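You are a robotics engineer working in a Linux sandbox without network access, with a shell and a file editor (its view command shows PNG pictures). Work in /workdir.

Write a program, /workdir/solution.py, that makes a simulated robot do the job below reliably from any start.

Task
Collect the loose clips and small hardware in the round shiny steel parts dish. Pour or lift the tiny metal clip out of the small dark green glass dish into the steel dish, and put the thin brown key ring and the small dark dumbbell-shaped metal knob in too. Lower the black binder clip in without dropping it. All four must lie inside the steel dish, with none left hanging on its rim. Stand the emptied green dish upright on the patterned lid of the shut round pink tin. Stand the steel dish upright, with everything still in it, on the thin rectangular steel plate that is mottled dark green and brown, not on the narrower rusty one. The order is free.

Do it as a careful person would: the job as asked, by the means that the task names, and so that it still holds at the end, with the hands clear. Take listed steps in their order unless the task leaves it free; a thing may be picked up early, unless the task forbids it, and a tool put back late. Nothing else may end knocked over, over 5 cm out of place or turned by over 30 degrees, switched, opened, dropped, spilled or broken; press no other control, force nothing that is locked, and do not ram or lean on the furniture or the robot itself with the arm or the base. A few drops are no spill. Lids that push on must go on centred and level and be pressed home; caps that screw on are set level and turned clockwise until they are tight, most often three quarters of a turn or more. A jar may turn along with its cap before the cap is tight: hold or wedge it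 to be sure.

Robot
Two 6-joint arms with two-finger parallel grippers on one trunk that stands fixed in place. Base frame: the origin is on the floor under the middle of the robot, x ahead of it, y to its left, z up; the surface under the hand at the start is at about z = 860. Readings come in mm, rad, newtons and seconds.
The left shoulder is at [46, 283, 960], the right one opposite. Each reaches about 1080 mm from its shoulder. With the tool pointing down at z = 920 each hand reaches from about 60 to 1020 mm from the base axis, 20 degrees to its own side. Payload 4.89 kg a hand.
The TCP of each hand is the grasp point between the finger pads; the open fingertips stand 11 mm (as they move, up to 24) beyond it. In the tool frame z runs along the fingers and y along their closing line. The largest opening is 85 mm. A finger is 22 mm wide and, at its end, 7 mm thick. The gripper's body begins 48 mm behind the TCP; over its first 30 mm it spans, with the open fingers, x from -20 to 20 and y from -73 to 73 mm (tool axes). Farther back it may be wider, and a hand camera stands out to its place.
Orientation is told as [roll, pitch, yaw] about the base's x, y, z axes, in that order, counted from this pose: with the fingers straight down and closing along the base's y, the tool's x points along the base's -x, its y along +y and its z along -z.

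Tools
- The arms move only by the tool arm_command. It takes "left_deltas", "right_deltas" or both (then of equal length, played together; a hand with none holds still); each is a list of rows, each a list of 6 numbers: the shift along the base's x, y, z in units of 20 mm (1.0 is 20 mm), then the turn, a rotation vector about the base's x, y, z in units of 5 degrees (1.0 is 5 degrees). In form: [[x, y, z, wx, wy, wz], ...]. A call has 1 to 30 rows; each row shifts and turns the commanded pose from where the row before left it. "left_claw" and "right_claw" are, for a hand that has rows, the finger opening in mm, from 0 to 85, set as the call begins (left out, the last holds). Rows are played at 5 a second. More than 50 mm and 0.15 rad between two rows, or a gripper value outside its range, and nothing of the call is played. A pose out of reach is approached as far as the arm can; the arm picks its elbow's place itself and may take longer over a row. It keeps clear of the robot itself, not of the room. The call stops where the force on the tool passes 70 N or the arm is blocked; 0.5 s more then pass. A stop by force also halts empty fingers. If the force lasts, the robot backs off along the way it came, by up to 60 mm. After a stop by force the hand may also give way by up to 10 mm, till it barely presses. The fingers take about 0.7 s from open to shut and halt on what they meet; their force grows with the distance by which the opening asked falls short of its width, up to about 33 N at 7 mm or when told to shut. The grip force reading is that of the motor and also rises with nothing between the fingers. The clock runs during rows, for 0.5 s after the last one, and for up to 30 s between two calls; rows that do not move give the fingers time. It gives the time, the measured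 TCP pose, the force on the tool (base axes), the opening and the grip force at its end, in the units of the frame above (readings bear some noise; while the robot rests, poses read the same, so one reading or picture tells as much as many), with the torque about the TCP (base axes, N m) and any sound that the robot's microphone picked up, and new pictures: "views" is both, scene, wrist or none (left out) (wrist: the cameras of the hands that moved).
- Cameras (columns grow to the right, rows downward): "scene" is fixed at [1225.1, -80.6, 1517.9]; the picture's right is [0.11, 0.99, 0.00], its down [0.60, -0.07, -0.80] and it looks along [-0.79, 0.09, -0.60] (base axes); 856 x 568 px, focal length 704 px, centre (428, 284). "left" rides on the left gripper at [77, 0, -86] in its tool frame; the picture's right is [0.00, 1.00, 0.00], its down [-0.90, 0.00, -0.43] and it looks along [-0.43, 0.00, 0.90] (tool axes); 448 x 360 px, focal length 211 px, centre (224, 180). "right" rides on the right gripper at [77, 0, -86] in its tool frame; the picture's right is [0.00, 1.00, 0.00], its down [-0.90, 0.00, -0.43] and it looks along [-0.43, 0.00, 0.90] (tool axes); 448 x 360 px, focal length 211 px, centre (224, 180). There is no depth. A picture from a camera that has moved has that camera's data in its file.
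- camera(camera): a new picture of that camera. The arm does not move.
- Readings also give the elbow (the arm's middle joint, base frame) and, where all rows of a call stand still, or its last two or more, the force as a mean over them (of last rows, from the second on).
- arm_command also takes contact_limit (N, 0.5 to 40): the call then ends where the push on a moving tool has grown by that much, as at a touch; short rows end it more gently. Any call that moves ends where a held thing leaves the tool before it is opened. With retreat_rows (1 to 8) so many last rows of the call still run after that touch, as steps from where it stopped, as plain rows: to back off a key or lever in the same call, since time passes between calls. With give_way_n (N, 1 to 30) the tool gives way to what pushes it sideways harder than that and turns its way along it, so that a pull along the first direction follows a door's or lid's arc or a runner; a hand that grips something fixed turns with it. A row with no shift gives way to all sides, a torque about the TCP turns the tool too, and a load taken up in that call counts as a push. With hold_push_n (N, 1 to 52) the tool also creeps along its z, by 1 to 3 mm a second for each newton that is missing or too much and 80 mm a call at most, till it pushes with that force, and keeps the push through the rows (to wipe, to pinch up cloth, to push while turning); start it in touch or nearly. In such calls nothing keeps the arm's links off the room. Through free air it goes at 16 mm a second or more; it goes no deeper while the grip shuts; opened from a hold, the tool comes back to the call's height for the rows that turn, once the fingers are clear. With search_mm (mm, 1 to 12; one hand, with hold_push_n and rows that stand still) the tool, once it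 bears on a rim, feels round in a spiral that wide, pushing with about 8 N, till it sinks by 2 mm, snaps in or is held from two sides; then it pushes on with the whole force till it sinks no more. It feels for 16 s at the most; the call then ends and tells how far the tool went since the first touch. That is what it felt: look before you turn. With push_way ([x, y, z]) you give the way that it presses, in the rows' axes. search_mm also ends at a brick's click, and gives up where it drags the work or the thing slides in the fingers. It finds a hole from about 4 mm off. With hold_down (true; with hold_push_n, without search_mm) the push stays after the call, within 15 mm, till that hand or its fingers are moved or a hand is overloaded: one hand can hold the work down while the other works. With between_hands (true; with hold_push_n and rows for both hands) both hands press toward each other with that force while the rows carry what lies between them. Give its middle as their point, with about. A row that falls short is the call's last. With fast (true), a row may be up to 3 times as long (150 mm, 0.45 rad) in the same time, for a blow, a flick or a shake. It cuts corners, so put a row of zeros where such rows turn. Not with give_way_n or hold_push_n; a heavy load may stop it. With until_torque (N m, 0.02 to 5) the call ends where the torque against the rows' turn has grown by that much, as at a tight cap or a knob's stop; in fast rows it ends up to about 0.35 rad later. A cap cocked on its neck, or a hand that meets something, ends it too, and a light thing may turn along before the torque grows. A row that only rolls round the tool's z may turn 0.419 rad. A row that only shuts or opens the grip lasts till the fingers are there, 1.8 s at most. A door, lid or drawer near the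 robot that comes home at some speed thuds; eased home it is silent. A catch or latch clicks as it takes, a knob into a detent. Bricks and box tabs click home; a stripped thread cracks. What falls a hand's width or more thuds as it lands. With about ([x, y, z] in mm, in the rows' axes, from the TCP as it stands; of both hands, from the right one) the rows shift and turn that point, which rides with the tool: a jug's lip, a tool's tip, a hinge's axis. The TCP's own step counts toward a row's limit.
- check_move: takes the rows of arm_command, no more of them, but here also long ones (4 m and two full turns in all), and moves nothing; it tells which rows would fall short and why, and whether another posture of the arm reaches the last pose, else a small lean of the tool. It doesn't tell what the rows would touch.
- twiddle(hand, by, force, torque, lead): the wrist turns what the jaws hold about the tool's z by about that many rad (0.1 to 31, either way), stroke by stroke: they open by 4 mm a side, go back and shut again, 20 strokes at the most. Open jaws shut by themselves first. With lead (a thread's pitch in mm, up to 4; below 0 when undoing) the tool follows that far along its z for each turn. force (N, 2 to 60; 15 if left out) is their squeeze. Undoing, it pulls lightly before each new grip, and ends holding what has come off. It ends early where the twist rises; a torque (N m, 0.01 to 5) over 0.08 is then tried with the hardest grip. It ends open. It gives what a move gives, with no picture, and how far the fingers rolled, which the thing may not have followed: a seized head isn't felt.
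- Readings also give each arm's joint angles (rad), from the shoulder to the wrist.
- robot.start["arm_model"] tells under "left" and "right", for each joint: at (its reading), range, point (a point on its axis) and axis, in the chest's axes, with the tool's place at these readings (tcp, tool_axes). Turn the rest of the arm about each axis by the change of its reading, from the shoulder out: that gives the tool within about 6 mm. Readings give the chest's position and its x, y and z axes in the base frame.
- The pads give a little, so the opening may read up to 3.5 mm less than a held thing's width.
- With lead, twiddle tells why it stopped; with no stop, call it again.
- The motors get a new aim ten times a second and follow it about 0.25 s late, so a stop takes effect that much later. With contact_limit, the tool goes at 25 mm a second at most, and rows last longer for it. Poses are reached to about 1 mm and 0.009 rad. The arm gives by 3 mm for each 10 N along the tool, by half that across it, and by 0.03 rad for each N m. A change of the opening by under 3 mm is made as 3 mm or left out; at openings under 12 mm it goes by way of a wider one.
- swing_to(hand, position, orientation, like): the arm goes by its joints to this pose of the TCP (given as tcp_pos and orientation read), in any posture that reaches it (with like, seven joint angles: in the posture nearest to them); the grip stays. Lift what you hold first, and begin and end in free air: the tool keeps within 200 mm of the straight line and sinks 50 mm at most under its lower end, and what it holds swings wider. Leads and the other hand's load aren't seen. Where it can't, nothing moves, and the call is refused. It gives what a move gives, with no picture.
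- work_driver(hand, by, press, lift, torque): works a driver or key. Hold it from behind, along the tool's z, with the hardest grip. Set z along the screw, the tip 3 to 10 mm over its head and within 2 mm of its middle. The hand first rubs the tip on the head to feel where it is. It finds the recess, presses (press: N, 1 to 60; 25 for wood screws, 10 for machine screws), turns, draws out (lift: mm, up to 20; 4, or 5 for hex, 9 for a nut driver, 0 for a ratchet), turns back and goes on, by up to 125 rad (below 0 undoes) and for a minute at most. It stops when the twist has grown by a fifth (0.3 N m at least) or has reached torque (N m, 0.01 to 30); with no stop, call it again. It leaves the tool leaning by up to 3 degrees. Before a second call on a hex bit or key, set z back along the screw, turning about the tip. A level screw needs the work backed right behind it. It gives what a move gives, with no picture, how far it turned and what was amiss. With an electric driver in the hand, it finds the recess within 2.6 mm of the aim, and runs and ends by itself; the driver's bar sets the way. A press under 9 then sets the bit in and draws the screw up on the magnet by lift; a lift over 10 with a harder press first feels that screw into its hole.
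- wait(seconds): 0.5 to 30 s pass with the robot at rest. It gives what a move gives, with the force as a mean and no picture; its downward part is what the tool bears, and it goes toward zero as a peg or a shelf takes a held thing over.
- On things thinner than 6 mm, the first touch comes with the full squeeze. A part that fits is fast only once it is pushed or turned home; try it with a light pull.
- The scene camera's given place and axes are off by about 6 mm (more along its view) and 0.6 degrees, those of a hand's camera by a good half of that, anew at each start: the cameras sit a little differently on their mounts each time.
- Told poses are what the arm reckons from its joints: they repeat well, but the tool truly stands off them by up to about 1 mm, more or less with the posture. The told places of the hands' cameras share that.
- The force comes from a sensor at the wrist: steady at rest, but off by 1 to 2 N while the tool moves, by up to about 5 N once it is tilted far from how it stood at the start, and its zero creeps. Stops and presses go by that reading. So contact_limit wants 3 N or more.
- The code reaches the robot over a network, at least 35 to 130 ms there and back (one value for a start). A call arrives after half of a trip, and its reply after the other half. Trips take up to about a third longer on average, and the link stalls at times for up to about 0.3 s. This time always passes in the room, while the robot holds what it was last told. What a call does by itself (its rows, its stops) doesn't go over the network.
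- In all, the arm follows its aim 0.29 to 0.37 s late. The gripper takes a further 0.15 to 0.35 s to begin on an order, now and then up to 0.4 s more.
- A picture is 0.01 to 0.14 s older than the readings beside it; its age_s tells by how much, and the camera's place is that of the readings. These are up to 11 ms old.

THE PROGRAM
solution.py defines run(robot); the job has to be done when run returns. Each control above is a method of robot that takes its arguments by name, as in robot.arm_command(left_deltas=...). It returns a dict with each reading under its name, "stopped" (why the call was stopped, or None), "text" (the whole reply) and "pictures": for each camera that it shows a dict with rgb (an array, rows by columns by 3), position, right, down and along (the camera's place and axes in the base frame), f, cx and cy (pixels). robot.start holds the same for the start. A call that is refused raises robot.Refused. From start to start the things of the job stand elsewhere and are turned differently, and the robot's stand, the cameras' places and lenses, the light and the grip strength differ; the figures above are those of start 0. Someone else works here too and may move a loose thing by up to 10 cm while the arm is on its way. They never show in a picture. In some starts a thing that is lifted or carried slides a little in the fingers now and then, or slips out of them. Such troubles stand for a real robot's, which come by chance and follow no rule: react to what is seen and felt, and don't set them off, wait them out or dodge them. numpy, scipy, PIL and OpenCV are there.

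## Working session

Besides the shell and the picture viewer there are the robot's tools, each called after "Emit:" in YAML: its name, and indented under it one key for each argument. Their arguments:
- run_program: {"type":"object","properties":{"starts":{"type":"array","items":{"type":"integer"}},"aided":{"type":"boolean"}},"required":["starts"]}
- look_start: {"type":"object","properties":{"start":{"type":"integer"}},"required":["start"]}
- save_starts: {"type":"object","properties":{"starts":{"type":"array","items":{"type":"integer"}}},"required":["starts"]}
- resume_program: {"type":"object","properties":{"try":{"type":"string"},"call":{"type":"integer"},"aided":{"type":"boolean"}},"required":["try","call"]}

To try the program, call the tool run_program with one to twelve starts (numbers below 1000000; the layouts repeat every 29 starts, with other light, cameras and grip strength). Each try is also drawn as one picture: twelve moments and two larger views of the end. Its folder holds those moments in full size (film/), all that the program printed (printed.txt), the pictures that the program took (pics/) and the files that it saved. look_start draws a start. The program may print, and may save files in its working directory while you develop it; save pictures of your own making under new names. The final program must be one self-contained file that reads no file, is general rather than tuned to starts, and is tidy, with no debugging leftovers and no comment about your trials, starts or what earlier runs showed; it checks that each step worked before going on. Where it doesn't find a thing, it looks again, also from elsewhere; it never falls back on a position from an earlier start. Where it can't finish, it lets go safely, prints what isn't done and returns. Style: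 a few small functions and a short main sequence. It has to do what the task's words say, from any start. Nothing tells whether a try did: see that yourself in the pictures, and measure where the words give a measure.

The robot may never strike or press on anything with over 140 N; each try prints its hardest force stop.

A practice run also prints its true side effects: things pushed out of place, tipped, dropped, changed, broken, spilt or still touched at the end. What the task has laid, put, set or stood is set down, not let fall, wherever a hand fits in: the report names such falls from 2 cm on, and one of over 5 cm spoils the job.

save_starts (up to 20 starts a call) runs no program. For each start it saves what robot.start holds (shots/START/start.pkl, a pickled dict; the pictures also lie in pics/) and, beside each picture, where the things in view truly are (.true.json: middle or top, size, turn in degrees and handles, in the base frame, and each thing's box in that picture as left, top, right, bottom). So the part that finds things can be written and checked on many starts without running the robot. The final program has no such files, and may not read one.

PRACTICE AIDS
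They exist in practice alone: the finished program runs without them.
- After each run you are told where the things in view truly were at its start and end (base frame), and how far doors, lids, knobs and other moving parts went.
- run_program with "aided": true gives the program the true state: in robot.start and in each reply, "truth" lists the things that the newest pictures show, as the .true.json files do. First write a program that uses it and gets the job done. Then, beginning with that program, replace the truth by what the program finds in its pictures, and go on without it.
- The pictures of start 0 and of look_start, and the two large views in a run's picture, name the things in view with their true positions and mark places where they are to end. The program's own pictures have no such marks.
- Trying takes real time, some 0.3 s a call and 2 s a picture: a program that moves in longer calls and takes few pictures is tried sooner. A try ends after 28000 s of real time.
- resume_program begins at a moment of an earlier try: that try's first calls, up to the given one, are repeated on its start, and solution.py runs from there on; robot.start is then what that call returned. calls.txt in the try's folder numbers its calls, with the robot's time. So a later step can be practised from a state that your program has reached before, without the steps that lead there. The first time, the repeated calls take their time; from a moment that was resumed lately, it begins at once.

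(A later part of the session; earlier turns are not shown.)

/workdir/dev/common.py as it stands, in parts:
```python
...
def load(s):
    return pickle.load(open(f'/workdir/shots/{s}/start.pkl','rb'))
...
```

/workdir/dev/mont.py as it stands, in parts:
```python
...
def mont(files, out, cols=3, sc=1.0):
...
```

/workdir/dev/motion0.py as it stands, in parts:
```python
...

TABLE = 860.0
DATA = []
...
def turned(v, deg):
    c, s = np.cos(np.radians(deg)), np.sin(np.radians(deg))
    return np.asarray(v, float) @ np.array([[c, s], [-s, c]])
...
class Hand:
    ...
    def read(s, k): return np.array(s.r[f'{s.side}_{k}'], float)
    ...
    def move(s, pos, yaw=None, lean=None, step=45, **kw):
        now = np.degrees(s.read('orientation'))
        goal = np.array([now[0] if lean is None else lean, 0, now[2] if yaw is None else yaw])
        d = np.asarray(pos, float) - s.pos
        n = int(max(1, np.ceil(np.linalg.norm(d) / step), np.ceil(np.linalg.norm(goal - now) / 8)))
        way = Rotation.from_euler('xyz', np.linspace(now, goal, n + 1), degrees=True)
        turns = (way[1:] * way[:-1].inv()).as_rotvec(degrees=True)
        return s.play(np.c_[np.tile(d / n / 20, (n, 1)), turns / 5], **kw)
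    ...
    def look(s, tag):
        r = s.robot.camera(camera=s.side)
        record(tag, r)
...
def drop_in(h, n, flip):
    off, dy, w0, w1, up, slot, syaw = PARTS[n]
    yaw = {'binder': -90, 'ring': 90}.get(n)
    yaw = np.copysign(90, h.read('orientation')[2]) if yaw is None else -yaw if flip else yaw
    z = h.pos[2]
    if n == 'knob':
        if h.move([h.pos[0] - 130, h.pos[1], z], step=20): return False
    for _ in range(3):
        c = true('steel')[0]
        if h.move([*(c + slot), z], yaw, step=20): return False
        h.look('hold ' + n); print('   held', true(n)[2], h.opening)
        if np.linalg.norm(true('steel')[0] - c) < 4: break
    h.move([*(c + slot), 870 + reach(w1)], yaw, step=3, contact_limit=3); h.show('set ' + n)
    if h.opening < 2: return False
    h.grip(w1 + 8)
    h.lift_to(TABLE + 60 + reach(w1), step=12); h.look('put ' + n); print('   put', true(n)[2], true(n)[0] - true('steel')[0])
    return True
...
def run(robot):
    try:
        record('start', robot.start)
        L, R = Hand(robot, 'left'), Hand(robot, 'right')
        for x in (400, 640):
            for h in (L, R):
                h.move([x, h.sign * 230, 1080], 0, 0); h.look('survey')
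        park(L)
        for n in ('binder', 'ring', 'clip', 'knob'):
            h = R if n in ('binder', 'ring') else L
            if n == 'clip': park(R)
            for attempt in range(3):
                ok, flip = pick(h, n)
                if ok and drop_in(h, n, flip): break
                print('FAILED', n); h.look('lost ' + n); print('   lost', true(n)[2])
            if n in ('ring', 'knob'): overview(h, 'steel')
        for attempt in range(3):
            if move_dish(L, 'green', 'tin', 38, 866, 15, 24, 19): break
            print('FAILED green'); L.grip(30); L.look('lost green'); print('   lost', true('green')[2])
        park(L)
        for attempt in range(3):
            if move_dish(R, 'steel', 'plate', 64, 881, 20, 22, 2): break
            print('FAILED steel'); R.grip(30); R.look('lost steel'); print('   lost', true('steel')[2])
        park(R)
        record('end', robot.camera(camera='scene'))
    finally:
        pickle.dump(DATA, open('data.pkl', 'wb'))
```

Emit:
run_program:
  starts: [0,1,2]
  aided: true

```text
start 0: the program crashed; ended at 27 s after 21 calls; force stops 0; side effects: binder clip is still touched; binder clip jaw is still touched; picture: runs/006_start0/film.png
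truly, at the start (base frame, mm): binder clip middle [682.0, -239.0, 871.0], turned 73.0 degrees; steel parts dish middle [340.0, -30.0, 881.0], turned -106.0 degrees; metal clip middle [550.0, 200.0, 868.0], turned 90.0 degrees; key ring middle [511.0, -279.0, 864.0], turned -36.0 degrees; metal knob middle [716.0, 151.0, 871.0], turned 90.0 degrees; dark green dish middle [550.0, 200.0, 866.0], turned 90.0 degrees; tin lid middle [682.0, 323.0, 876.0], turned 90.0 degrees; green steel plate middle [654.0, -263.0, 861.0], turned 62.0 degrees; clip jaw middle [547.0, 197.0, 872.0], turned to -0.0 degrees (shut 0.0, open 25.0); clip handle middle [693.0, -243.0, 873.0], turned to -0.0 degrees (shut 0.0, open 32.0); scale pan middle [695.0, 25.0, 972.0], slid to 0.0 (shut 0.0, open 20.0); hinge leaf middle [650.0, -452.0, 862.0], turned 98.0 degrees; round tin middle [682.0, 323.0, 869.0], turned 90.0 degrees; long bolt middle [711.0, -87.0, 868.0], turned 90.0 degrees; round steel block middle [692.0, 101.0, 877.0], turned 90.0 degrees; hinge leaf middle [638.0, -488.0, 862.0], turned 76.0 degrees
truly, at the end (base frame, mm): binder clip middle [351.0, -30.0, 916.0], turned -180.0 degrees; steel parts dish middle [340.0, -30.0, 881.0], turned -106.0 degrees; metal clip middle [550.0, 200.0, 868.0], turned 90.0 degrees; key ring middle [511.0, -279.0, 864.0], turned -36.0 degrees; metal knob middle [716.0, 151.0, 871.0], turned 90.0 degrees; dark green dish middle [550.0, 200.0, 866.0], turned 90.0 degrees; tin lid middle [682.0, 323.0, 876.0], turned 90.0 degrees; green steel plate middle [654.0, -263.0, 861.0], turned 62.0 degrees; clip handle middle [351.0, -18.0, 918.0], turned to -0.0 degrees (shut 0.0, open 32.0); clip jaw middle [547.0, 197.0, 872.0], turned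 to -0.0 degrees (shut 0.0, open 25.0); black power test lead middle [629.0, 482.0, 883.0]; scale pan middle [695.0, 25.0, 972.0], slid to 0.0 (shut 0.0, open 20.0); spring scale middle [716.0, 23.0, 904.0], turned 84.0 degrees; round tin middle [682.0, 323.0, 869.0], turned 90.0 degrees; round steel block middle [692.0, 101.0, 877.0], turned 90.0 degrees; long bolt middle [711.0, -87.0, 868.0], turned 90.0 degrees
truly, parts that move: clip jaw turns from 0 (shut) to 25 (open) degrees: -0 at the start, -0 to -0 on the way, -0 at the end; clip handle turns from 0 (shut) to 32 (open) degrees: -0 at the start, -0 to -0 on the way, -0 at the end; scale pan slides from 0 (shut) to 20 (open) mm: 0 at the start, 0 to 0 on the way, 0 at the end
 pick binder {'name': 'binder clip', 'centre': [682.0, -239.0, 871.0], 'size': [50.0, 52.0, 19.0], 'yaw': 73.0, 'tilt': 0, 'foot_top_z': [862.0, 880.0]}
down binder right t 17.5 pos [ 693.8 -241.9  879.1] F [0.1 0.4 1.3] T [-0.08  0.05  0.  ] open 64.3 gf 0.5 STOP
shut right t 20.4 pos [ 693.8 -242.1  883.6] F [ 0.1 -0.1 -0.6] T [-0.02  0.02 -0.02] open 50.0 gf 32.6 
lifted right t 21.9 pos [ 693.6 -241.8  929.4] F [-0.1  0.  -0.1] T [-0.01  0.01  0.  ] open 50.0 gf 33.1 
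Traceback (most recent call last):
  File "solution.py", line 160, in run
    if ok and drop_in(h, n, flip): break
              ~~~~~~~^^^^^^^^^^^^
  File "solution.py", line 108, in drop_in
    h.look('hold ' + n); print('   held', true(n)[2], h.opening)
    ~~~~~~^^^^^^^^^^^^^
  File "solution.py", line 58, in look
    record(tag, r)
    ~~~~~~^^^^^^^^
  File "solution.py", line 15, in record
    print('   moved', t['name'], old['centre'], '->', t['centre'], 'tilt', t.get('tilt'), 'at', tag, r['t'])
                                                                                                     ~^^^^^
KeyError: 't'

start 1: the program crashed; ended at 30 s after 21 calls; force stops 0; side effects: binder clip is still touched; binder clip jaw is still touched; picture: runs/006_start1/film.png
truly, at the start (base frame, mm): binder clip middle [573.0, -369.0, 871.0], turned -68.0 degrees; steel parts dish middle [454.0, -31.0, 881.0], turned -30.0 degrees; metal clip middle [550.0, 200.0, 868.0], turned 90.0 degrees; key ring middle [426.0, -291.0, 864.0], turned 146.0 degrees; metal knob middle [716.0, 151.0, 871.0], turned 90.0 degrees; dark green dish middle [550.0, 200.0, 866.0], turned 90.0 degrees; tin lid middle [682.0, 323.0, 876.0], turned 90.0 degrees; green steel plate middle [579.0, -333.0, 861.0], turned -79.0 degrees; clip jaw middle [547.0, 197.0, 872.0], turned to -0.0 degrees (shut 0.0, open 25.0); scale pan middle [695.0, 25.0, 972.0], slid to 0.0 (shut 0.0, open 20.0); round tin middle [682.0, 323.0, 869.0], turned 90.0 degrees; round steel block middle [692.0, 101.0, 877.0], turned 90.0 degrees; spring scale middle [716.0, 23.0, 904.0], turned 84.0 degrees; black power test lead middle [629.0, 482.0, 883.0]; wrapped cable hank middle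 [779.0, 225.0, 882.0], turned 90.0 degrees; white signal lead middle [792.0, 74.0, 866.0]
truly, at the end (base frame, mm): binder clip middle [468.0, -31.0, 916.0], turned -180.0 degrees; steel parts dish middle [454.0, -31.0, 881.0], turned -30.0 degrees; metal clip middle [550.0, 200.0, 868.0], turned 90.0 degrees; key ring middle [426.0, -291.0, 864.0], turned 146.0 degrees; metal knob middle [716.0, 151.0, 871.0], turned 90.0 degrees; dark green dish middle [550.0, 200.0, 866.0], turned 90.0 degrees; tin lid middle [682.0, 323.0, 876.0], turned 90.0 degrees; green steel plate middle [579.0, -333.0, 861.0], turned -79.0 degrees; clip handle middle [468.0, -19.0, 918.0], turned to -0.0 degrees (shut 0.0, open 32.0); scale pan middle [695.0, 25.0, 972.0], slid to 0.0 (shut 0.0, open 20.0); clip jaw middle [547.0, 197.0, 872.0], turned to -0.0 degrees (shut 0.0, open 25.0); spring scale middle [716.0, 23.0, 904.0], turned 84.0 degrees; round steel block middle [692.0, 101.0, 877.0], turned 90.0 degrees; long bolt middle [711.0, -87.0, 868.0], turned 90.0 degrees; gasket eye middle [757.0, -126.0, 871.0], turned 88.0 degrees; black power test lead middle [629.0, 482.0, 883.0]
truly, parts that move: clip jaw turns from 0 (shut) to 25 (open) degrees: -0 at the start, -0 to -0 on the way, -0 at the end; scale pan slides from 0 (shut) to 20 (open) mm: 0 at the start, 0 to 0 on the way, 0 at the end; clip handle turns from 0 (shut) to 32 (open) degrees: -0 at the start, -0 to -0 on the way, -0 at the end
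 pick binder {'name': 'binder clip', 'centre': [573.0, -369.0, 871.0], 'size': [50.0, 52.0, 19.0], 'yaw': -68.0, 'tilt': 0, 'foot_top_z': [862.0, 880.0]}
down binder right t 20.0 pos [ 561.9 -374.   879.3] F [0.1 0.2 1.2] T [-0.02  0.04  0.02] open 64.4 gf 0.3 STOP
shut right t 23.6 pos [ 561.7 -374.1  883.8] F [-0.4  0.1 -0.6] T [-0.03 -0.03  0.01] open 50.0 gf 43.0 
lifted right t 25.2 pos [ 561.5 -373.8  929. ] F [ 0.5  0.5 -0.9] T [-0.09  0.07 -0.01] open 50.0 gf 42.3 
Traceback (most recent call last):
  File "solution.py", line 160, in run
    if ok and drop_in(h, n, flip): break
              ~~~~~~~^^^^^^^^^^^^
  File "solution.py", line 108, in drop_in
    h.look('hold ' + n); print('   held', true(n)[2], h.opening)
    ~~~~~~^^^^^^^^^^^^^
  File "solution.py", line 58, in look
    record(tag, r)
    ~~~~~~^^^^^^^^
  File "solution.py", line 15, in record
    print('   moved', t['name'], old['centre'], '->', t['centre'], 'tilt', t.get('tilt'), 'at', tag, r['t'])
                                                                                                     ~^^^^^
KeyError: 't'

start 2: the program crashed; ended at 30 s after 21 calls; force stops 0; side effects: binder clip is still touched; binder clip jaw is still touched; picture: runs/006_start2/film.png
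truly, at the start (base frame, mm): binder clip middle [508.0, -431.0, 871.0], turned -5.0 degrees; steel parts dish middle [358.0, -26.0, 881.0], turned 51.0 degrees; metal clip middle [500.0, 150.0, 868.0], turned 90.0 degrees; key ring middle [440.0, -260.0, 864.0], turned 124.0 degrees; metal knob middle [666.0, 101.0, 871.0], turned 90.0 degrees; dark green dish middle [500.0, 150.0, 866.0], turned 90.0 degrees; tin lid middle [632.0, 273.0, 876.0], turned 90.0 degrees; green steel plate middle [479.0, -409.0, 861.0], turned -16.0 degrees; scale pan middle [645.0, -25.0, 972.0], slid to 0.0 (shut 0.0, open 20.0); clip jaw middle [497.0, 147.0, 872.0], turned to -0.0 degrees (shut 0.0, open 25.0); clip handle middle [507.0, -443.0, 873.0], turned to -0.0 degrees (shut 0.0, open 32.0); round tin middle [632.0, 273.0, 869.0], turned 90.0 degrees; round steel block middle [642.0, 51.0, 877.0], turned 90.0 degrees; long bolt middle [661.0, -137.0, 868.0], turned 90.0 degrees; spring scale middle [666.0, -27.0, 904.0], turned 84.0 degrees; hinge leaf middle [600.0, -502.0, 862.0], turned 98.0 degrees
truly, at the end (base frame, mm): binder clip middle [370.0, -25.0, 916.0], turned 180.0 degrees; steel parts dish middle [358.0, -26.0, 881.0], turned 51.0 degrees; metal clip middle [500.0, 150.0, 868.0], turned 90.0 degrees; key ring middle [440.0, -260.0, 864.0], turned 124.0 degrees; metal knob middle [666.0, 101.0, 871.0], turned 90.0 degrees; dark green dish middle [500.0, 150.0, 866.0], turned 90.0 degrees; tin lid middle [632.0, 273.0, 876.0], turned 90.0 degrees; green steel plate middle [479.0, -409.0, 861.0], turned -16.0 degrees; clip handle middle [370.0, -13.0, 918.0], turned to -0.0 degrees (shut 0.0, open 32.0); clip jaw middle [497.0, 147.0, 872.0], turned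 to -0.0 degrees (shut 0.0, open 25.0); black power test lead middle [579.0, 432.0, 883.0]; scale pan middle [645.0, -25.0, 972.0], slid to 0.0 (shut 0.0, open 20.0); round steel block middle [642.0, 51.0, 877.0], turned 90.0 degrees; spring scale middle [666.0, -27.0, 904.0], turned 84.0 degrees; long bolt middle [661.0, -137.0, 868.0], turned 90.0 degrees; round tin middle [632.0, 273.0, 869.0], turned 90.0 degrees
truly, parts that move: scale pan slides from 0 (shut) to 20 (open) mm: 0 at the start, 0 to 0 on the way, 0 at the end; clip jaw turns from 0 (shut) to 25 (open) degrees: -0 at the start, -0 to -0 on the way, -0 at the end; clip handle turns from 0 (shut) to 32 (open) degrees: -0 at the start, -0 to -0 on the way, -0 at the end
 pick binder {'name': 'binder clip', 'centre': [508.0, -431.0, 871.0], 'size': [50.0, 52.0, 19.0], 'yaw': -5.0, 'tilt': 0, 'foot_top_z': [862.0, 880.0]}
down binder right t 20.1 pos [ 507.1 -442.9  879.6] F [ 0.2 -0.2  0.6] T [ 0.06 -0.02  0.01] open 64.4 gf 0.5 STOP
shut right t 23.4 pos [ 506.8 -442.6  883.9] F [0.1 0.1 0. ] T [-0.02  0.01 -0.02] open 49.9 gf 36.1 
lifted right t 24.9 pos [ 506.9 -442.9  928.9] F [-0.1 -0.2 -0.6] T [ 0.04 -0.02 -0.02] open 49.9 gf 36.0 
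Traceback (most recent call last):
  File "solution.py", line 160, in run
    if ok and drop_in(h, n, flip): break
              ~~~~~~~^^^^^^^^^^^^
  File "solution.py", line 108, in drop_in
    h.look('hold ' + n); print('   held', true(n)[2], h.opening)
    ~~~~~~^^^^^^^^^^^^^
  File "solution.py", line 58, in look
    record(tag, r)
    ~~~~~~^^^^^^^^
  File "solution.py", line 15, in record
    print('   moved', t['name'], old['centre'], '->', t['centre'], 'tilt', t.get('tilt'), 'at', tag, r['t'])
                                                                                                     ~^^^^^
KeyError: 't'
```

```bash
cd /workdir; sed -i "s/'at', tag, r\['t'\])/'at', tag)/; s/^TABLE = 860.0/TABLE = 860.0\nLOG = open('log.txt', 'w', buffering=1)\ndef print(*a): LOG.write(' '.join(map(str, a)) + '\\\\n')/" dev/motion0.py; head -8 dev/motion0.py; cp dev/motion0.py solution.py
```

```text
import numpy as np, cv2, pickle
from scipy.spatial.transform import Rotation

TABLE = 860.0
LOG = open('log.txt', 'w', buffering=1)
def print(*a): LOG.write(' '.join(map(str, a)) + '\n')
DATA = []
TRUTH = {}
```

Emit:
run_program:
  starts: [0,1,2,3,5,6]
  aided: true

```text
start 0: the program ran to its end; ended at 185 s after 127 calls; force stops 0; side effects: none; picture: runs/007_start0/film.png
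truly, at the start (base frame, mm): binder clip middle [682.0, -239.0, 871.0], turned 73.0 degrees; steel parts dish middle [340.0, -30.0, 881.0], turned -106.0 degrees; metal clip middle [550.0, 200.0, 868.0], turned 90.0 degrees; key ring middle [511.0, -279.0, 864.0], turned -36.0 degrees; metal knob middle [716.0, 151.0, 871.0], turned 90.0 degrees; dark green dish middle [550.0, 200.0, 866.0], turned 90.0 degrees; tin lid middle [682.0, 323.0, 876.0], turned 90.0 degrees; green steel plate middle [654.0, -263.0, 861.0], turned 62.0 degrees; clip jaw middle [547.0, 197.0, 872.0], turned to -0.0 degrees (shut 0.0, open 25.0); clip handle middle [693.0, -243.0, 873.0], turned to -0.0 degrees (shut 0.0, open 32.0); scale pan middle [695.0, 25.0, 972.0], slid to 0.0 (shut 0.0, open 20.0); hinge leaf middle [650.0, -452.0, 862.0], turned 98.0 degrees; round tin middle [682.0, 323.0, 869.0], turned 90.0 degrees; long bolt middle [711.0, -87.0, 868.0], turned 90.0 degrees; round steel block middle [692.0, 101.0, 877.0], turned 90.0 degrees; hinge leaf middle [638.0, -488.0, 862.0], turned 76.0 degrees
truly, at the end (base frame, mm): binder clip middle [671.0, -258.0, 885.0], turned -166.0 degrees; steel parts dish middle [652.0, -262.0, 883.0], turned -103.0 degrees; metal clip middle [656.0, -281.0, 879.0], turned 53.0 degrees; key ring middle [620.0, -268.0, 880.0], turned 97.0 degrees; metal knob middle [654.0, -218.0, 887.0], turned 27.0 degrees; dark green dish middle [683.0, 321.0, 885.0], turned 91.0 degrees; tin lid middle [682.0, 323.0, 876.0], turned 90.0 degrees; green steel plate middle [654.0, -263.0, 861.0], turned 62.0 degrees; black power test lead middle [629.0, 482.0, 883.0]; clip jaw middle [652.0, -282.0, 883.0], turned to -0.0 degrees (shut 0.0, open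 25.0); hinge leaf middle [650.0, -452.0, 862.0], turned 98.0 degrees; hinge leaf middle [638.0, -488.0, 862.0], turned 76.0 degrees; clip handle middle [668.0, -246.0, 887.0], turned to -0.0 degrees (shut 0.0, open 32.0); round tin middle [682.0, 323.0, 869.0], turned 90.0 degrees; hinge leaf middle [651.0, -524.0, 862.0], turned 110.0 degrees
truly, parts that move: clip jaw turns from 0 (shut) to 25 (open) degrees: -0 at the start, -0 to -0 on the way, -0 at the end; clip handle turns from 0 (shut) to 32 (open) degrees: -0 at the start, -0 to -0 on the way, -0 at the end; scale pan slides from 0 (shut) to 20 (open) mm: 0 at the start, 0 to 0 on the way, 0 at the end; up key slides from 0 (shut) to 1 (open) mm: -0 at the start, -0 to -0 on the way, -0 at the end; right key slides from 0 (shut) to 1 (open) mm: -0 at the start, -0 to -0 on the way, -0 at the end; preset store key slides from 0 (shut) to 1 (open) mm: -0 at the start, -0 to -0 on the way, -0 at the end

start 1: the program ran to its end; ended at 197 s after 127 calls; force stops 0; side effects: none; picture: runs/007_start1/film.png
truly, at the start (base frame, mm): binder clip middle [573.0, -369.0, 871.0], turned -68.0 degrees; steel parts dish middle [454.0, -31.0, 881.0], turned -30.0 degrees; metal clip middle [550.0, 200.0, 868.0], turned 90.0 degrees; key ring middle [426.0, -291.0, 864.0], turned 146.0 degrees; metal knob middle [716.0, 151.0, 871.0], turned 90.0 degrees; dark green dish middle [550.0, 200.0, 866.0], turned 90.0 degrees; tin lid middle [682.0, 323.0, 876.0], turned 90.0 degrees; green steel plate middle [579.0, -333.0, 861.0], turned -79.0 degrees; clip jaw middle [547.0, 197.0, 872.0], turned to -0.0 degrees (shut 0.0, open 25.0); scale pan middle [695.0, 25.0, 972.0], slid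 to 0.0 (shut 0.0, open 20.0); round tin middle [682.0, 323.0, 869.0], turned 90.0 degrees; round steel block middle [692.0, 101.0, 877.0], turned 90.0 degrees; spring scale middle [716.0, 23.0, 904.0], turned 84.0 degrees; black power test lead middle [629.0, 482.0, 883.0]; wrapped cable hank middle [779.0, 225.0, 882.0], turned 90.0 degrees; white signal lead middle [792.0, 74.0, 866.0]
truly, at the end (base frame, mm): binder clip middle [595.0, -322.0, 885.0], turned -170.0 degrees; steel parts dish middle [576.0, -333.0, 883.0], turned -27.0 degrees; metal clip middle [576.0, -349.0, 879.0], turned 57.0 degrees; key ring middle [545.0, -338.0, 880.0], turned 97.0 degrees; metal knob middle [607.0, -304.0, 898.0], turned 98.0 degrees; dark green dish middle [683.0, 324.0, 885.0], turned 91.0 degrees; tin lid middle [682.0, 323.0, 876.0], turned 90.0 degrees; green steel plate middle [579.0, -333.0, 861.0], turned -79.0 degrees; clip jaw middle [572.0, -349.0, 883.0], turned to -0.0 degrees (shut 0.0, open 25.0); clip handle middle [593.0, -310.0, 887.0], turned to -0.0 degrees (shut 0.0, open 32.0); black power test lead middle [629.0, 482.0, 883.0]; hinge leaf middle [650.0, -452.0, 862.0], turned 98.0 degrees; hinge leaf middle [638.0, -488.0, 862.0], turned 76.0 degrees; round tin middle [682.0, 323.0, 869.0], turned 90.0 degrees; hinge leaf middle [651.0, -524.0, 862.0], turned 110.0 degrees
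truly, parts that move: clip jaw turns from 0 (shut) to 25 (open) degrees: -0 at the start, -0 to -0 on the way, -0 at the end; scale pan slides from 0 (shut) to 20 (open) mm: 0 at the start, 0 to 0 on the way, 0 at the end; clip handle turns from 0 (shut) to 32 (open) degrees: -0 at the start, -0 to -0 on the way, -0 at the end; up key slides from 0 (shut) to 1 (open) mm: -0 at the start, -0 to -0 on the way, -0 at the end; right key slides from 0 (shut) to 1 (open) mm: -0 at the start, -0 to -0 on the way, -0 at the end; preset store key slides from 0 (shut) to 1 (open) mm: -0 at the start, -0 to -0 on the way, -0 at the end; home key slides from 0 (shut) to 1 (open) mm: -0 at the start, -0 to -0 on the way, -0 at the end; all channels key slides from 0 (shut) to 1 (open) mm: -0 at the start, -0 to -0 on the way, -0 at the end

start 2: the program ran to its end; ended at 183 s after 127 calls; force stops 0; side effects: none; picture: runs/007_start2/film.png
truly, at the start (base frame, mm): binder clip middle [508.0, -431.0, 871.0], turned -5.0 degrees; steel parts dish middle [358.0, -26.0, 881.0], turned 51.0 degrees; metal clip middle [500.0, 150.0, 868.0], turned 90.0 degrees; key ring middle [440.0, -260.0, 864.0], turned 124.0 degrees; metal knob middle [666.0, 101.0, 871.0], turned 90.0 degrees; dark green dish middle [500.0, 150.0, 866.0], turned 90.0 degrees; tin lid middle [632.0, 273.0, 876.0], turned 90.0 degrees; green steel plate middle [479.0, -409.0, 861.0], turned -16.0 degrees; scale pan middle [645.0, -25.0, 972.0], slid to 0.0 (shut 0.0, open 20.0); clip jaw middle [497.0, 147.0, 872.0], turned to -0.0 degrees (shut 0.0, open 25.0); clip handle middle [507.0, -443.0, 873.0], turned to -0.0 degrees (shut 0.0, open 32.0); round tin middle [632.0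, 273.0, 869.0], turned 90.0 degrees; round steel block middle [642.0, 51.0, 877.0], turned 90.0 degrees; long bolt middle [661.0, -137.0, 868.0], turned 90.0 degrees; spring scale middle [666.0, -27.0, 904.0], turned 84.0 degrees; hinge leaf middle [600.0, -502.0, 862.0], turned 98.0 degrees
truly, at the end (base frame, mm): binder clip middle [493.0, -417.0, 885.0], turned 172.0 degrees; steel parts dish middle [478.0, -410.0, 883.0], turned 51.0 degrees; metal clip middle [480.0, -436.0, 880.0], turned 42.0 degrees; key ring middle [449.0, -413.0, 880.0], turned 95.0 degrees; metal knob middle [503.0, -373.0, 887.0], turned 53.0 degrees; dark green dish middle [632.0, 273.0, 885.0], turned 91.0 degrees; tin lid middle [632.0, 273.0, 876.0], turned 90.0 degrees; green steel plate middle [479.0, -409.0, 861.0], turned -16.0 degrees; clip handle middle [495.0, -406.0, 887.0], turned to -0.0 degrees (shut 0.0, open 32.0); clip jaw middle [475.0, -436.0, 882.0], turned to -0.0 degrees (shut 0.0, open 25.0); black power test lead middle [579.0, 432.0, 883.0]; hinge leaf middle [600.0, -502.0, 862.0], turned 98.0 degrees; hinge leaf middle [588.0, -538.0, 862.0], turned 76.0 degrees; round tin middle [632.0, 273.0, 869.0], turned 90.0 degrees; hinge leaf middle [601.0, -574.0, 862.0], turned 110.0 degrees; figure-eight plug middle [600.0, -650.0, 897.0], turned 90.0 degrees
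truly, parts that move: scale pan slides from 0 (shut) to 20 (open) mm: 0 at the start, 0 to 0 on the way, 0 at the end; clip jaw turns from 0 (shut) to 25 (open) degrees: -0 at the start, -0 to -0 on the way, -0 at the end; clip handle turns from 0 (shut) to 32 (open) degrees: -0 at the start, -0 to -0 on the way, -0 at the end; home key slides from 0 (shut) to 1 (open) mm: -0 at the start, -0 to -0 on the way, -0 at the end; right key slides from 0 (shut) to 1 (open) mm: -0 at the start, -0 to -0 on the way, -0 at the end; blue up key slides from 0 (shut) to 1 (open) mm: -0 at the start, -0 to -0 on the way, -0 at the end

start 3: the program ran to its end; ended at 196 s after 128 calls; force stops 0; side effects: none; picture: runs/007_start3/film.png
truly, at the start (base frame, mm): binder clip middle [748.0, -333.0, 871.0], turned 17.0 degrees; steel parts dish middle [399.0, 139.0, 881.0], turned -127.0 degrees; metal clip middle [600.0, 250.0, 868.0], turned 90.0 degrees; key ring middle [373.0, -131.0, 864.0], turned 3.0 degrees; metal knob middle [766.0, 201.0, 871.0], turned 90.0 degrees; dark green dish middle [600.0, 250.0, 866.0], turned 90.0 degrees; tin lid middle [732.0, 373.0, 876.0], turned 90.0 degrees; green steel plate middle [713.0, -323.0, 861.0], turned 6.0 degrees; clip jaw middle [597.0, 247.0, 872.0], turned to -0.0 degrees (shut 0.0, open 25.0); scale pan middle [745.0, 75.0, 972.0], slid to 0.0 (shut 0.0, open 20.0); long bolt middle [761.0, -37.0, 868.0], turned 90.0 degrees; spring scale middle [766.0, 73.0, 904.0], turned 84.0 degrees; round tin middle [732.0, 373.0, 869.0], turned 90.0 degrees; round steel block middle [742.0, 151.0, 877.0], turned 90.0 degrees
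truly, at the end (base frame, mm): binder clip middle [725.0, -324.0, 885.0], turned -174.0 degrees; steel parts dish middle [715.0, -323.0, 883.0], turned -128.0 degrees; metal clip middle [700.0, -357.0, 880.0], turned -172.0 degrees; key ring middle [684.0, -325.0, 880.0], turned 92.0 degrees; metal knob middle [738.0, -281.0, 887.0], turned -5.0 degrees; dark green dish middle [733.0, 374.0, 885.0], turned 90.0 degrees; tin lid middle [732.0, 373.0, 876.0], turned 90.0 degrees; green steel plate middle [713.0, -323.0, 861.0], turned 6.0 degrees; clip jaw middle [702.0, -352.0, 880.0], turned to -0.0 degrees (shut 0.0, open 25.0); hinge leaf middle [688.0, -438.0, 862.0], turned 76.0 degrees; hinge leaf middle [700.0, -402.0, 862.0], turned 98.0 degrees; black power test lead middle [679.0, 532.0, 883.0]; clip handle middle [724.0, -312.0, 887.0], turned to -0.0 degrees (shut 0.0, open 32.0); hinge leaf middle [701.0, -474.0, 862.0], turned 110.0 degrees; figure-eight plug middle [700.0, -550.0, 897.0], turned 90.0 degrees; round tin middle [732.0, 373.0, 869.0], turned 90.0 degrees
truly, parts that move: clip jaw turns from 0 (shut) to 25 (open) degrees: -0 at the start, -0 to -0 on the way, -0 at the end; scale pan slides from 0 (shut) to 20 (open) mm: 0 at the start, 0 to 0 on the way, 0 at the end; clip handle turns from 0 (shut) to 32 (open) degrees: -0 at the start, -0 to -0 on the way, -0 at the end; preset store key slides from 0 (shut) to 1 (open) mm: -0 at the start, -0 to -0 on the way, -0 at the end; home key slides from 0 (shut) to 1 (open) mm: -0 at the start, -0 to -0 on the way, -0 at the end; right key slides from 0 (shut) to 1 (open) mm: -0 at the start, -0 to -0 on the way, -0 at the end

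start 5: the program ran to its end; ended at 190 s after 127 calls; force stops 0; side effects: none; picture: runs/007_start5/film.png
truly, at the start (base frame, mm): binder clip middle [481.0, -246.0, 871.0], turned 131.0 degrees; steel parts dish middle [289.0, 136.0, 881.0], turned 164.0 degrees; metal clip middle [500.0, 250.0, 868.0], turned 90.0 degrees; key ring middle [478.0, 89.0, 864.0], turned 111.0 degrees; metal knob middle [666.0, 201.0, 871.0], turned 90.0 degrees; dark green dish middle [500.0, 250.0, 866.0], turned 90.0 degrees; tin lid middle [632.0, 373.0, 876.0], turned 90.0 degrees; green steel plate middle [487.0, -282.0, 861.0], turned 120.0 degrees; round tin middle [632.0, 373.0, 869.0], turned 90.0 degrees; black power test lead middle [579.0, 532.0, 883.0]; clip jaw middle [497.0, 247.0, 872.0], turned to -0.0 degrees (shut 0.0, open 25.0); red test plug middle [555.0, 695.0, 963.0], turned 90.0 degrees; scale pan middle [645.0, 75.0, 972.0], slid to 0.0 (shut 0.0, open 20.0); wrapped cable hank middle [729.0, 275.0, 882.0], turned 90.0 degrees; clip handle middle [490.0, -238.0, 873.0], turned to -0.0 degrees (shut 0.0, open 32.0); round steel block middle [642.0, 151.0, 877.0], turned 90.0 degrees
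truly, at the end (base frame, mm): binder clip middle [498.0, -276.0, 885.0], turned 159.0 degrees; steel parts dish middle [490.0, -283.0, 883.0], turned 161.0 degrees; metal clip middle [463.0, -297.0, 883.0], turned 103.0 degrees; key ring middle [458.0, -283.0, 880.0], turned 91.0 degrees; metal knob middle [520.0, -304.0, 895.0], turned 95.0 degrees; dark green dish middle [632.0, 373.0, 885.0], turned 89.0 degrees; tin lid middle [632.0, 373.0, 876.0], turned 90.0 degrees; green steel plate middle [487.0, -282.0, 861.0], turned 120.0 degrees; clip jaw middle [466.0, -299.0, 879.0], turned to -0.0 degrees (shut 0.0, open 25.0); clip handle middle [502.0, -265.0, 887.0], turned to -0.0 degrees (shut 0.0, open 32.0); hinge leaf middle [588.0, -438.0, 862.0], turned 76.0 degrees; hinge leaf middle [600.0, -402.0, 862.0], turned 98.0 degrees; black power test lead middle [579.0, 532.0, 883.0]; hinge leaf middle [601.0, -474.0, 862.0], turned 110.0 degrees; round tin middle [632.0, 373.0, 869.0], turned 90.0 degrees; red test plug middle [555.0, 695.0, 963.0], turned 90.0 degrees
truly, parts that move: clip jaw turns from 0 (shut) to 25 (open) degrees: -0 at the start, -0 to -0 on the way, -0 at the end; scale pan slides from 0 (shut) to 20 (open) mm: 0 at the start, 0 to 0 on the way, 0 at the end; clip handle turns from 0 (shut) to 32 (open) degrees: -0 at the start, -0 to 0.1 on the way, -0 at the end; up key slides from 0 (shut) to 1 (open) mm: -0 at the start, -0 to -0 on the way, -0 at the end; right key slides from 0 (shut) to 1 (open) mm: -0 at the start, -0 to -0 on the way, -0 at the end; preset store key slides from 0 (shut) to 1 (open) mm: -0 at the start, -0 to -0 on the way, -0 at the end; all channels key slides from 0 (shut) to 1 (open) mm: -0 at the start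, -0 to -0 on the way, -0 at the end; channel three key slides from 0 (shut) to 1 (open) mm: -0 at the start, -0 to -0 on the way, -0 at the end

start 6: the program ran to its end; ended at 184 s after 127 calls; force stops 0; side effects: none; picture: runs/007_start6/film.png
truly, at the start (base frame, mm): binder clip middle [573.0, -203.0, 871.0], turned -175.0 degrees; steel parts dish middle [556.0, -35.0, 881.0], turned -93.0 degrees; metal clip middle [600.0, 200.0, 868.0], turned 90.0 degrees; key ring middle [500.0, -336.0, 864.0], turned -170.0 degrees; metal knob middle [766.0, 151.0, 871.0], turned 90.0 degrees; dark green dish middle [600.0, 200.0, 866.0], turned 90.0 degrees; tin lid middle [732.0, 323.0, 876.0], turned 90.0 degrees; green steel plate middle [606.0, -220.0, 861.0], turned 173.0 degrees; clip handle middle [573.0, -191.0, 873.0], turned to -0.0 degrees (shut 0.0, open 32.0); clip jaw middle [597.0, 197.0, 872.0], turned to -0.0 degrees (shut 0.0, open 25.0); scale pan middle [745.0, 25.0, 972.0], slid to 0.0 (shut 0.0, open 20.0); long bolt middle [761.0, -87.0, 868.0], turned 90.0 degrees; spring scale middle [766.0, 23.0, 904.0], turned 84.0 degrees; gasket eye middle [807.0, -126.0, 871.0], turned 88.0 degrees; round steel block middle [742.0, 101.0, 877.0], turned 90.0 degrees; round tin middle [732.0, 323.0, 869.0], turned 90.0 degrees
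truly, at the end (base frame, mm): binder clip middle [628.0, -218.0, 885.0], turned 178.0 degrees; steel parts dish middle [608.0, -220.0, 883.0], turned -94.0 degrees; key ring middle [577.0, -221.0, 880.0], turned 95.0 degrees; metal knob middle [628.0, -202.0, 898.0], turned 88.0 degrees; dark green dish middle [732.0, 323.0, 885.0], turned 90.0 degrees; tin lid middle [732.0, 323.0, 876.0], turned 90.0 degrees; green steel plate middle [606.0, -220.0, 861.0], turned 173.0 degrees; clip jaw middle [600.0, -233.0, 883.0], turned to -0.0 degrees (shut 0.0, open 25.0); clip handle middle [628.0, -206.0, 887.0], turned to -0.0 degrees (shut 0.0, open 32.0); black power test lead middle [679.0, 482.0, 883.0]; hinge leaf middle [688.0, -488.0, 862.0], turned 76.0 degrees; hinge leaf middle [700.0, -452.0, 862.0], turned 98.0 degrees; hinge leaf middle [701.0, -524.0, 862.0], turned 110.0 degrees; round tin middle [732.0, 323.0, 869.0], turned 90.0 degrees
truly, parts that move: clip handle turns from 0 (shut) to 32 (open) degrees: -0 at the start, -0 to -0 on the way, -0 at the end; clip jaw turns from 0 (shut) to 25 (open) degrees: -0 at the start, -0 to -0 on the way, -0 at the end; scale pan slides from 0 (shut) to 20 (open) mm: 0 at the start, 0 to 0 on the way, 0 at the end; up key slides from 0 (shut) to 1 (open) mm: -0 at the start, -0 to -0 on the way, -0 at the end; right key slides from 0 (shut) to 1 (open) mm: -0 at the start, -0 to -0 on the way, -0 at the end; preset store key slides from 0 (shut) to 1 (open) mm: -0 at the start, -0 to -0 on the way, -0 at the end
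```

```bash
cd /workdir; grep -E 'set knob|put|set clip|set ring|set binder|STOP [0-9]|set steel|held.*steel' runs/007_start0/log.txt | sed "s/'size': \[[^]]*\], //; s/'name': //" | cut -c1-170; for s in 1 2 3 5 6; do grep -E 'set knob|put.*knob|   STOP|FAILED' runs/007_start$s/log.txt | sed "s/'size': \[[^]]*\], //; s/'name': //" | cut -c1-170; done; cat > dev/ds.py <<'EOF'
import pickle, glob, cv2, numpy as np
def items(pattern, tags=None):
    for f in sorted(glob.glob('/workdir/runs/%s/data.pkl' % pattern)):
        for i, d in enumerate(pickle.load(open(f, 'rb'))):
            if tags and not any(d['tag'].startswith(t) for t in tags): continue
            d['pic']['rgb'] = cv2.imdecode(d['pic'].pop('png'), 1)
            d['id'] = f.split('/')[-2] + ':%d' % i
            yield d
EOF
cd dev; python3 -c "
from ds import *; from mont import mont
ims=[]
for d in items('007_start0',['hold','put','lifted','carry','close green','close steel','over steel']):
    im=d['pic']['rgb'][:,:,::-1].copy(); cv2.putText(im,d['tag'],(4,14),0,.5,(0,255,255),1); ims.append(im)
mont(ims[:20],'a.png',4)
"
```

```text
set binder right t 30.1 pos [352.4 -17.2 896.1] F [-0.1 -0.2  1. ] T [0.03 0.   0.02] open 50.0 gf 32.5 STOP
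   put {'binder clip', 'centre': [353.0, -30.0, 883.0], 'yaw': -180.0, 'tilt': 0, 'foot_top_z': [874.0, 892.0]} [13.  0.]
set ring right t 55.6 pos [308.6 -11.  898.6] F [ 0.7 -0.2  0.9] T [0.03 0.12 0.01] open 8.2 gf 32.5 STOP
   put {'key ring', 'centre': [308.0, -34.0, 878.0], 'yaw': 94.0, 'tilt': 0, 'foot_top_z': [874.0, 883.0]} [-32.  -4.]
set clip left t 84.9 pos [335.5 -50.7 932.4] F [-0.5 -0.2  0.5] T [ 0.   -0.06  0.  ] open 8.5 gf 33.3 STOP
   put {'metal clip', 'centre': [342.0, -49.0, 878.0], 'yaw': 50.0, 'tilt': 12, 'foot_top_z': [872.0, 883.0]} [  2. -19.]
set knob left t 113.9 pos [364.  -50.4 931.7] F [0.6 0.4 0.8] T [-0.02  0.04  0.  ] open 22.1 gf 32.5 STOP
   moved metal knob [363.0, -50.0, 919.0] -> [346.0, 14.0, 885.0] tilt 135 at put knob
   put {'metal knob', 'centre': [346.0, 14.0, 885.0], 'yaw': 23.0, 'tilt': 135, 'foot_top_z': [869.0, 901.0]} [ 6. 44.]
   put {'dark green dish', 'centre': [683.0, 321.0, 885.0], 'yaw': 91.0, 'tilt': 0, 'foot_top_z': [879.0, 892.0]} [ 1. -2.]
   held {'steel parts dish', 'centre': [336.0, -29.0, 903.0], 'yaw': -103.0, 'tilt': 1, 'foot_top_z': [881.0, 925.0]}
   held {'steel parts dish', 'centre': [514.0, -162.0, 902.0], 'yaw': -103.0, 'tilt': 1, 'foot_top_z': [881.0, 924.0]} 2.7
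   held {'steel parts dish', 'centre': [651.0, -263.0, 903.0], 'yaw': -103.0, 'tilt': 1, 'foot_top_z': [880.0, 925.0]} 2.7
set steel right t 176.5 pos [ 654.7 -335.1  904.7] F [ 0.4  0.  -2.1] T [-0.33  0.05 -0.03] open 2.7 gf 28.0 STOP
   put {'steel parts dish', 'centre': [652.0, -262.0, 883.0], 'yaw': -103.0, 'tilt': 0, 'foot_top_z': [862.0, 904.0]} [-2.  1.]
set knob left t 120.7 pos [478.6 -51.5 931.3] F [0.9 0.6 1.7] T [-0.06  0.15 -0.01] open 22.0 gf 42.7 STOP
   moved binder clip [471.0, -30.0, 883.0] -> [473.0, -21.0, 883.0] tilt 0 at put knob
   moved metal knob [479.0, -52.0, 920.0] -> [488.0, -3.0, 896.0] tilt 30 at put knob
   put {'metal knob', 'centre': [488.0, -3.0, 896.0], 'yaw': 97.0, 'tilt': 30, 'foot_top_z': [878.0, 914.0]} [34. 28.]
set knob left t 113.5 pos [382.9 -47.  931.9] F [0.2 0.2 0.6] T [-0.03 -0.01  0.01] open 22.1 gf 35.3 STOP
   moved metal knob [382.0, -46.0, 920.0] -> [388.0, 8.0, 888.0] tilt 16 at put knob
   put {'metal knob', 'centre': [388.0, 8.0, 888.0], 'yaw': 54.0, 'tilt': 16, 'foot_top_z': [872.0, 903.0]} [30. 34.]
set knob left t 119.4 pos [423.3 118.4 931.7] F [ 1.9 -0.4  0.1] T [0.08 0.26 0.  ] open 22.1 gf 41.9 STOP
   moved metal knob [423.0, 118.0, 919.0] -> [420.0, 181.0, 885.0] tilt 135 at put knob
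   put {'metal knob', 'centre': [420.0, 181.0, 885.0], 'yaw': -3.0, 'tilt': 135, 'foot_top_z': [869.0, 901.0]} [21. 42.]
set knob left t 116.8 pos [313.8 115.8 930.2] F [0.7 0.5 2.1] T [-0.04  0.13 -0.02] open 22.0 gf 33.8 STOP
   put {'metal knob', 'centre': [316.0, 116.0, 893.0], 'yaw': 99.0, 'tilt': 43, 'foot_top_z': [872.0, 915.0]} [ 27. -20.]
set knob left t 115.2 pos [579.9 -55.9 932.7] F [-0.6  0.5  0.9] T [-0.02 -0.04  0.  ] open 22.0 gf 30.3 STOP
   moved metal knob [579.0, -56.0, 919.0] -> [576.0, -17.0, 897.0] tilt 31 at put knob
   put {'metal knob', 'centre': [576.0, -17.0, 897.0], 'yaw': 88.0, 'tilt': 31, 'foot_top_z': [877.0, 916.0]} [20. 18.]
```

View /workdir/dev/a.png

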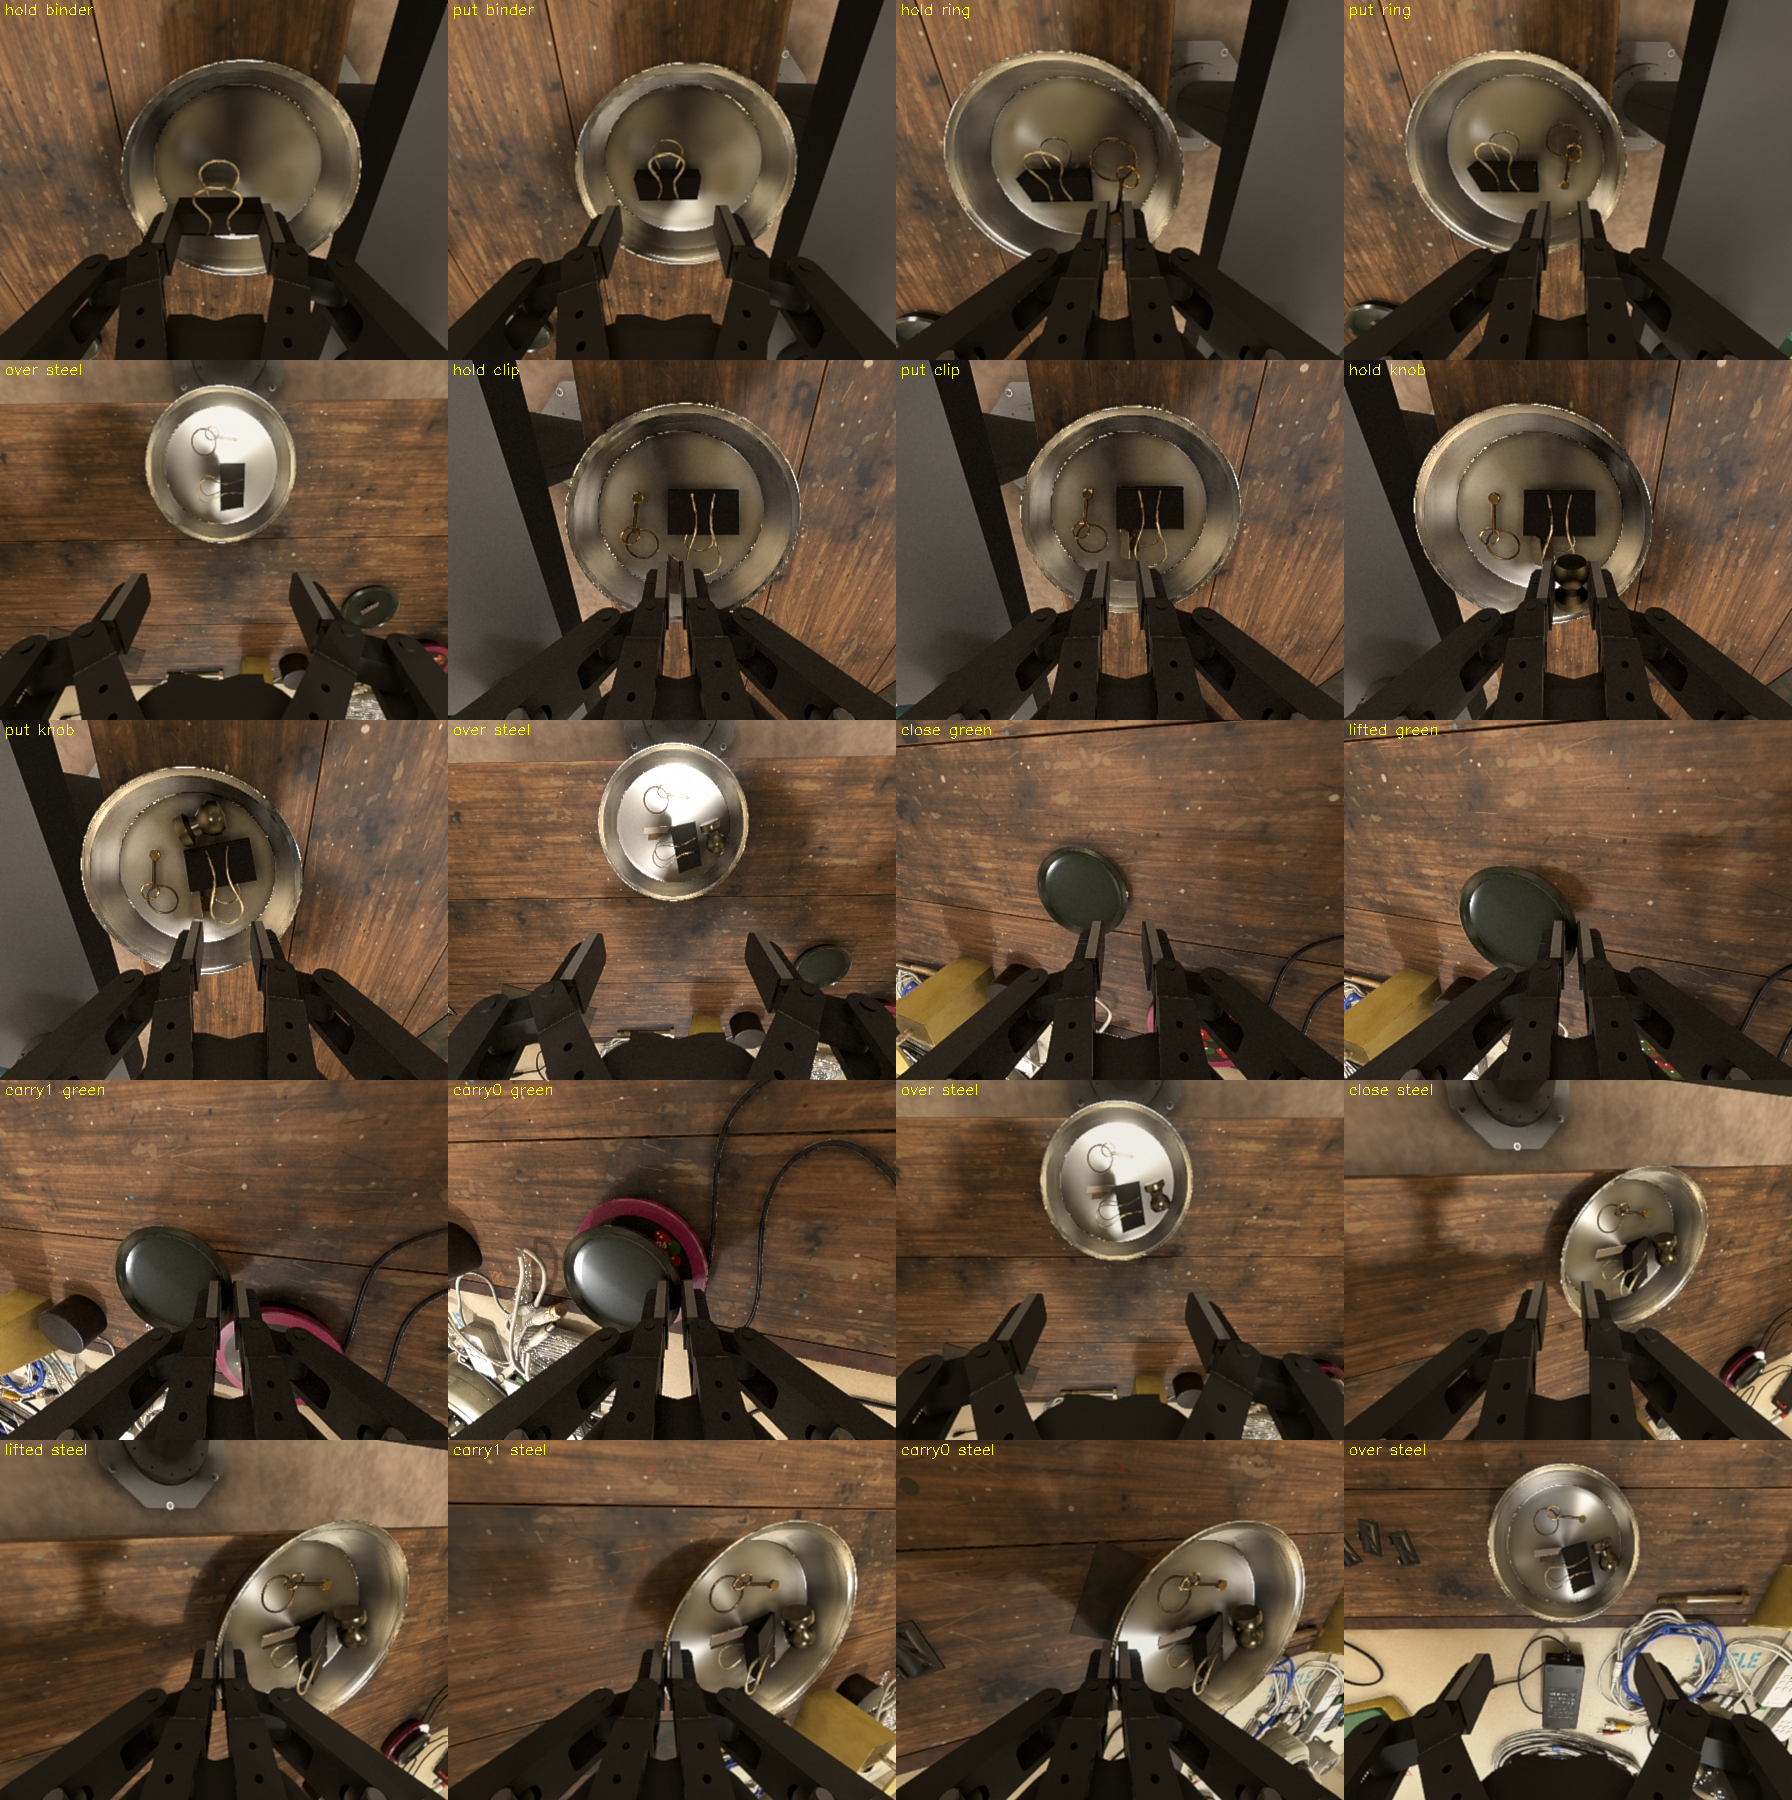

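```bash
cd /workdir; python3 - <<'EOF'
s=open('dev/motion0.py').read()
s=s.replace("yaw = {'binder': -90, 'ring': 90}.get(n)","yaw = {'binder': 90, 'ring': 90}.get(n)")
s=s.replace("""        for x in (400, 640):
            for h in (L, R):
                h.move([x, h.sign * 230, 1080], 0, 0); h.look('survey')
""","""        for x in (620, 380):
            for h in (L, R):
                h.move([x, h.sign * 230, 1070], 0, 0); h.look('survey')
        for h in (L, R):
            for yaw in (-80, 80):
                h.move([*(np.array([450, h.sign * 300]) + turned([50, 0], yaw)), 1010], yaw, 0); h.look('calib')
            h.move([450, h.sign * 300, 1030], 0, 0)
""")
open('dev/motion0.py','w').write(s)
EOF
cp dev/motion0.py solution.py
```

```text
(no output)
```

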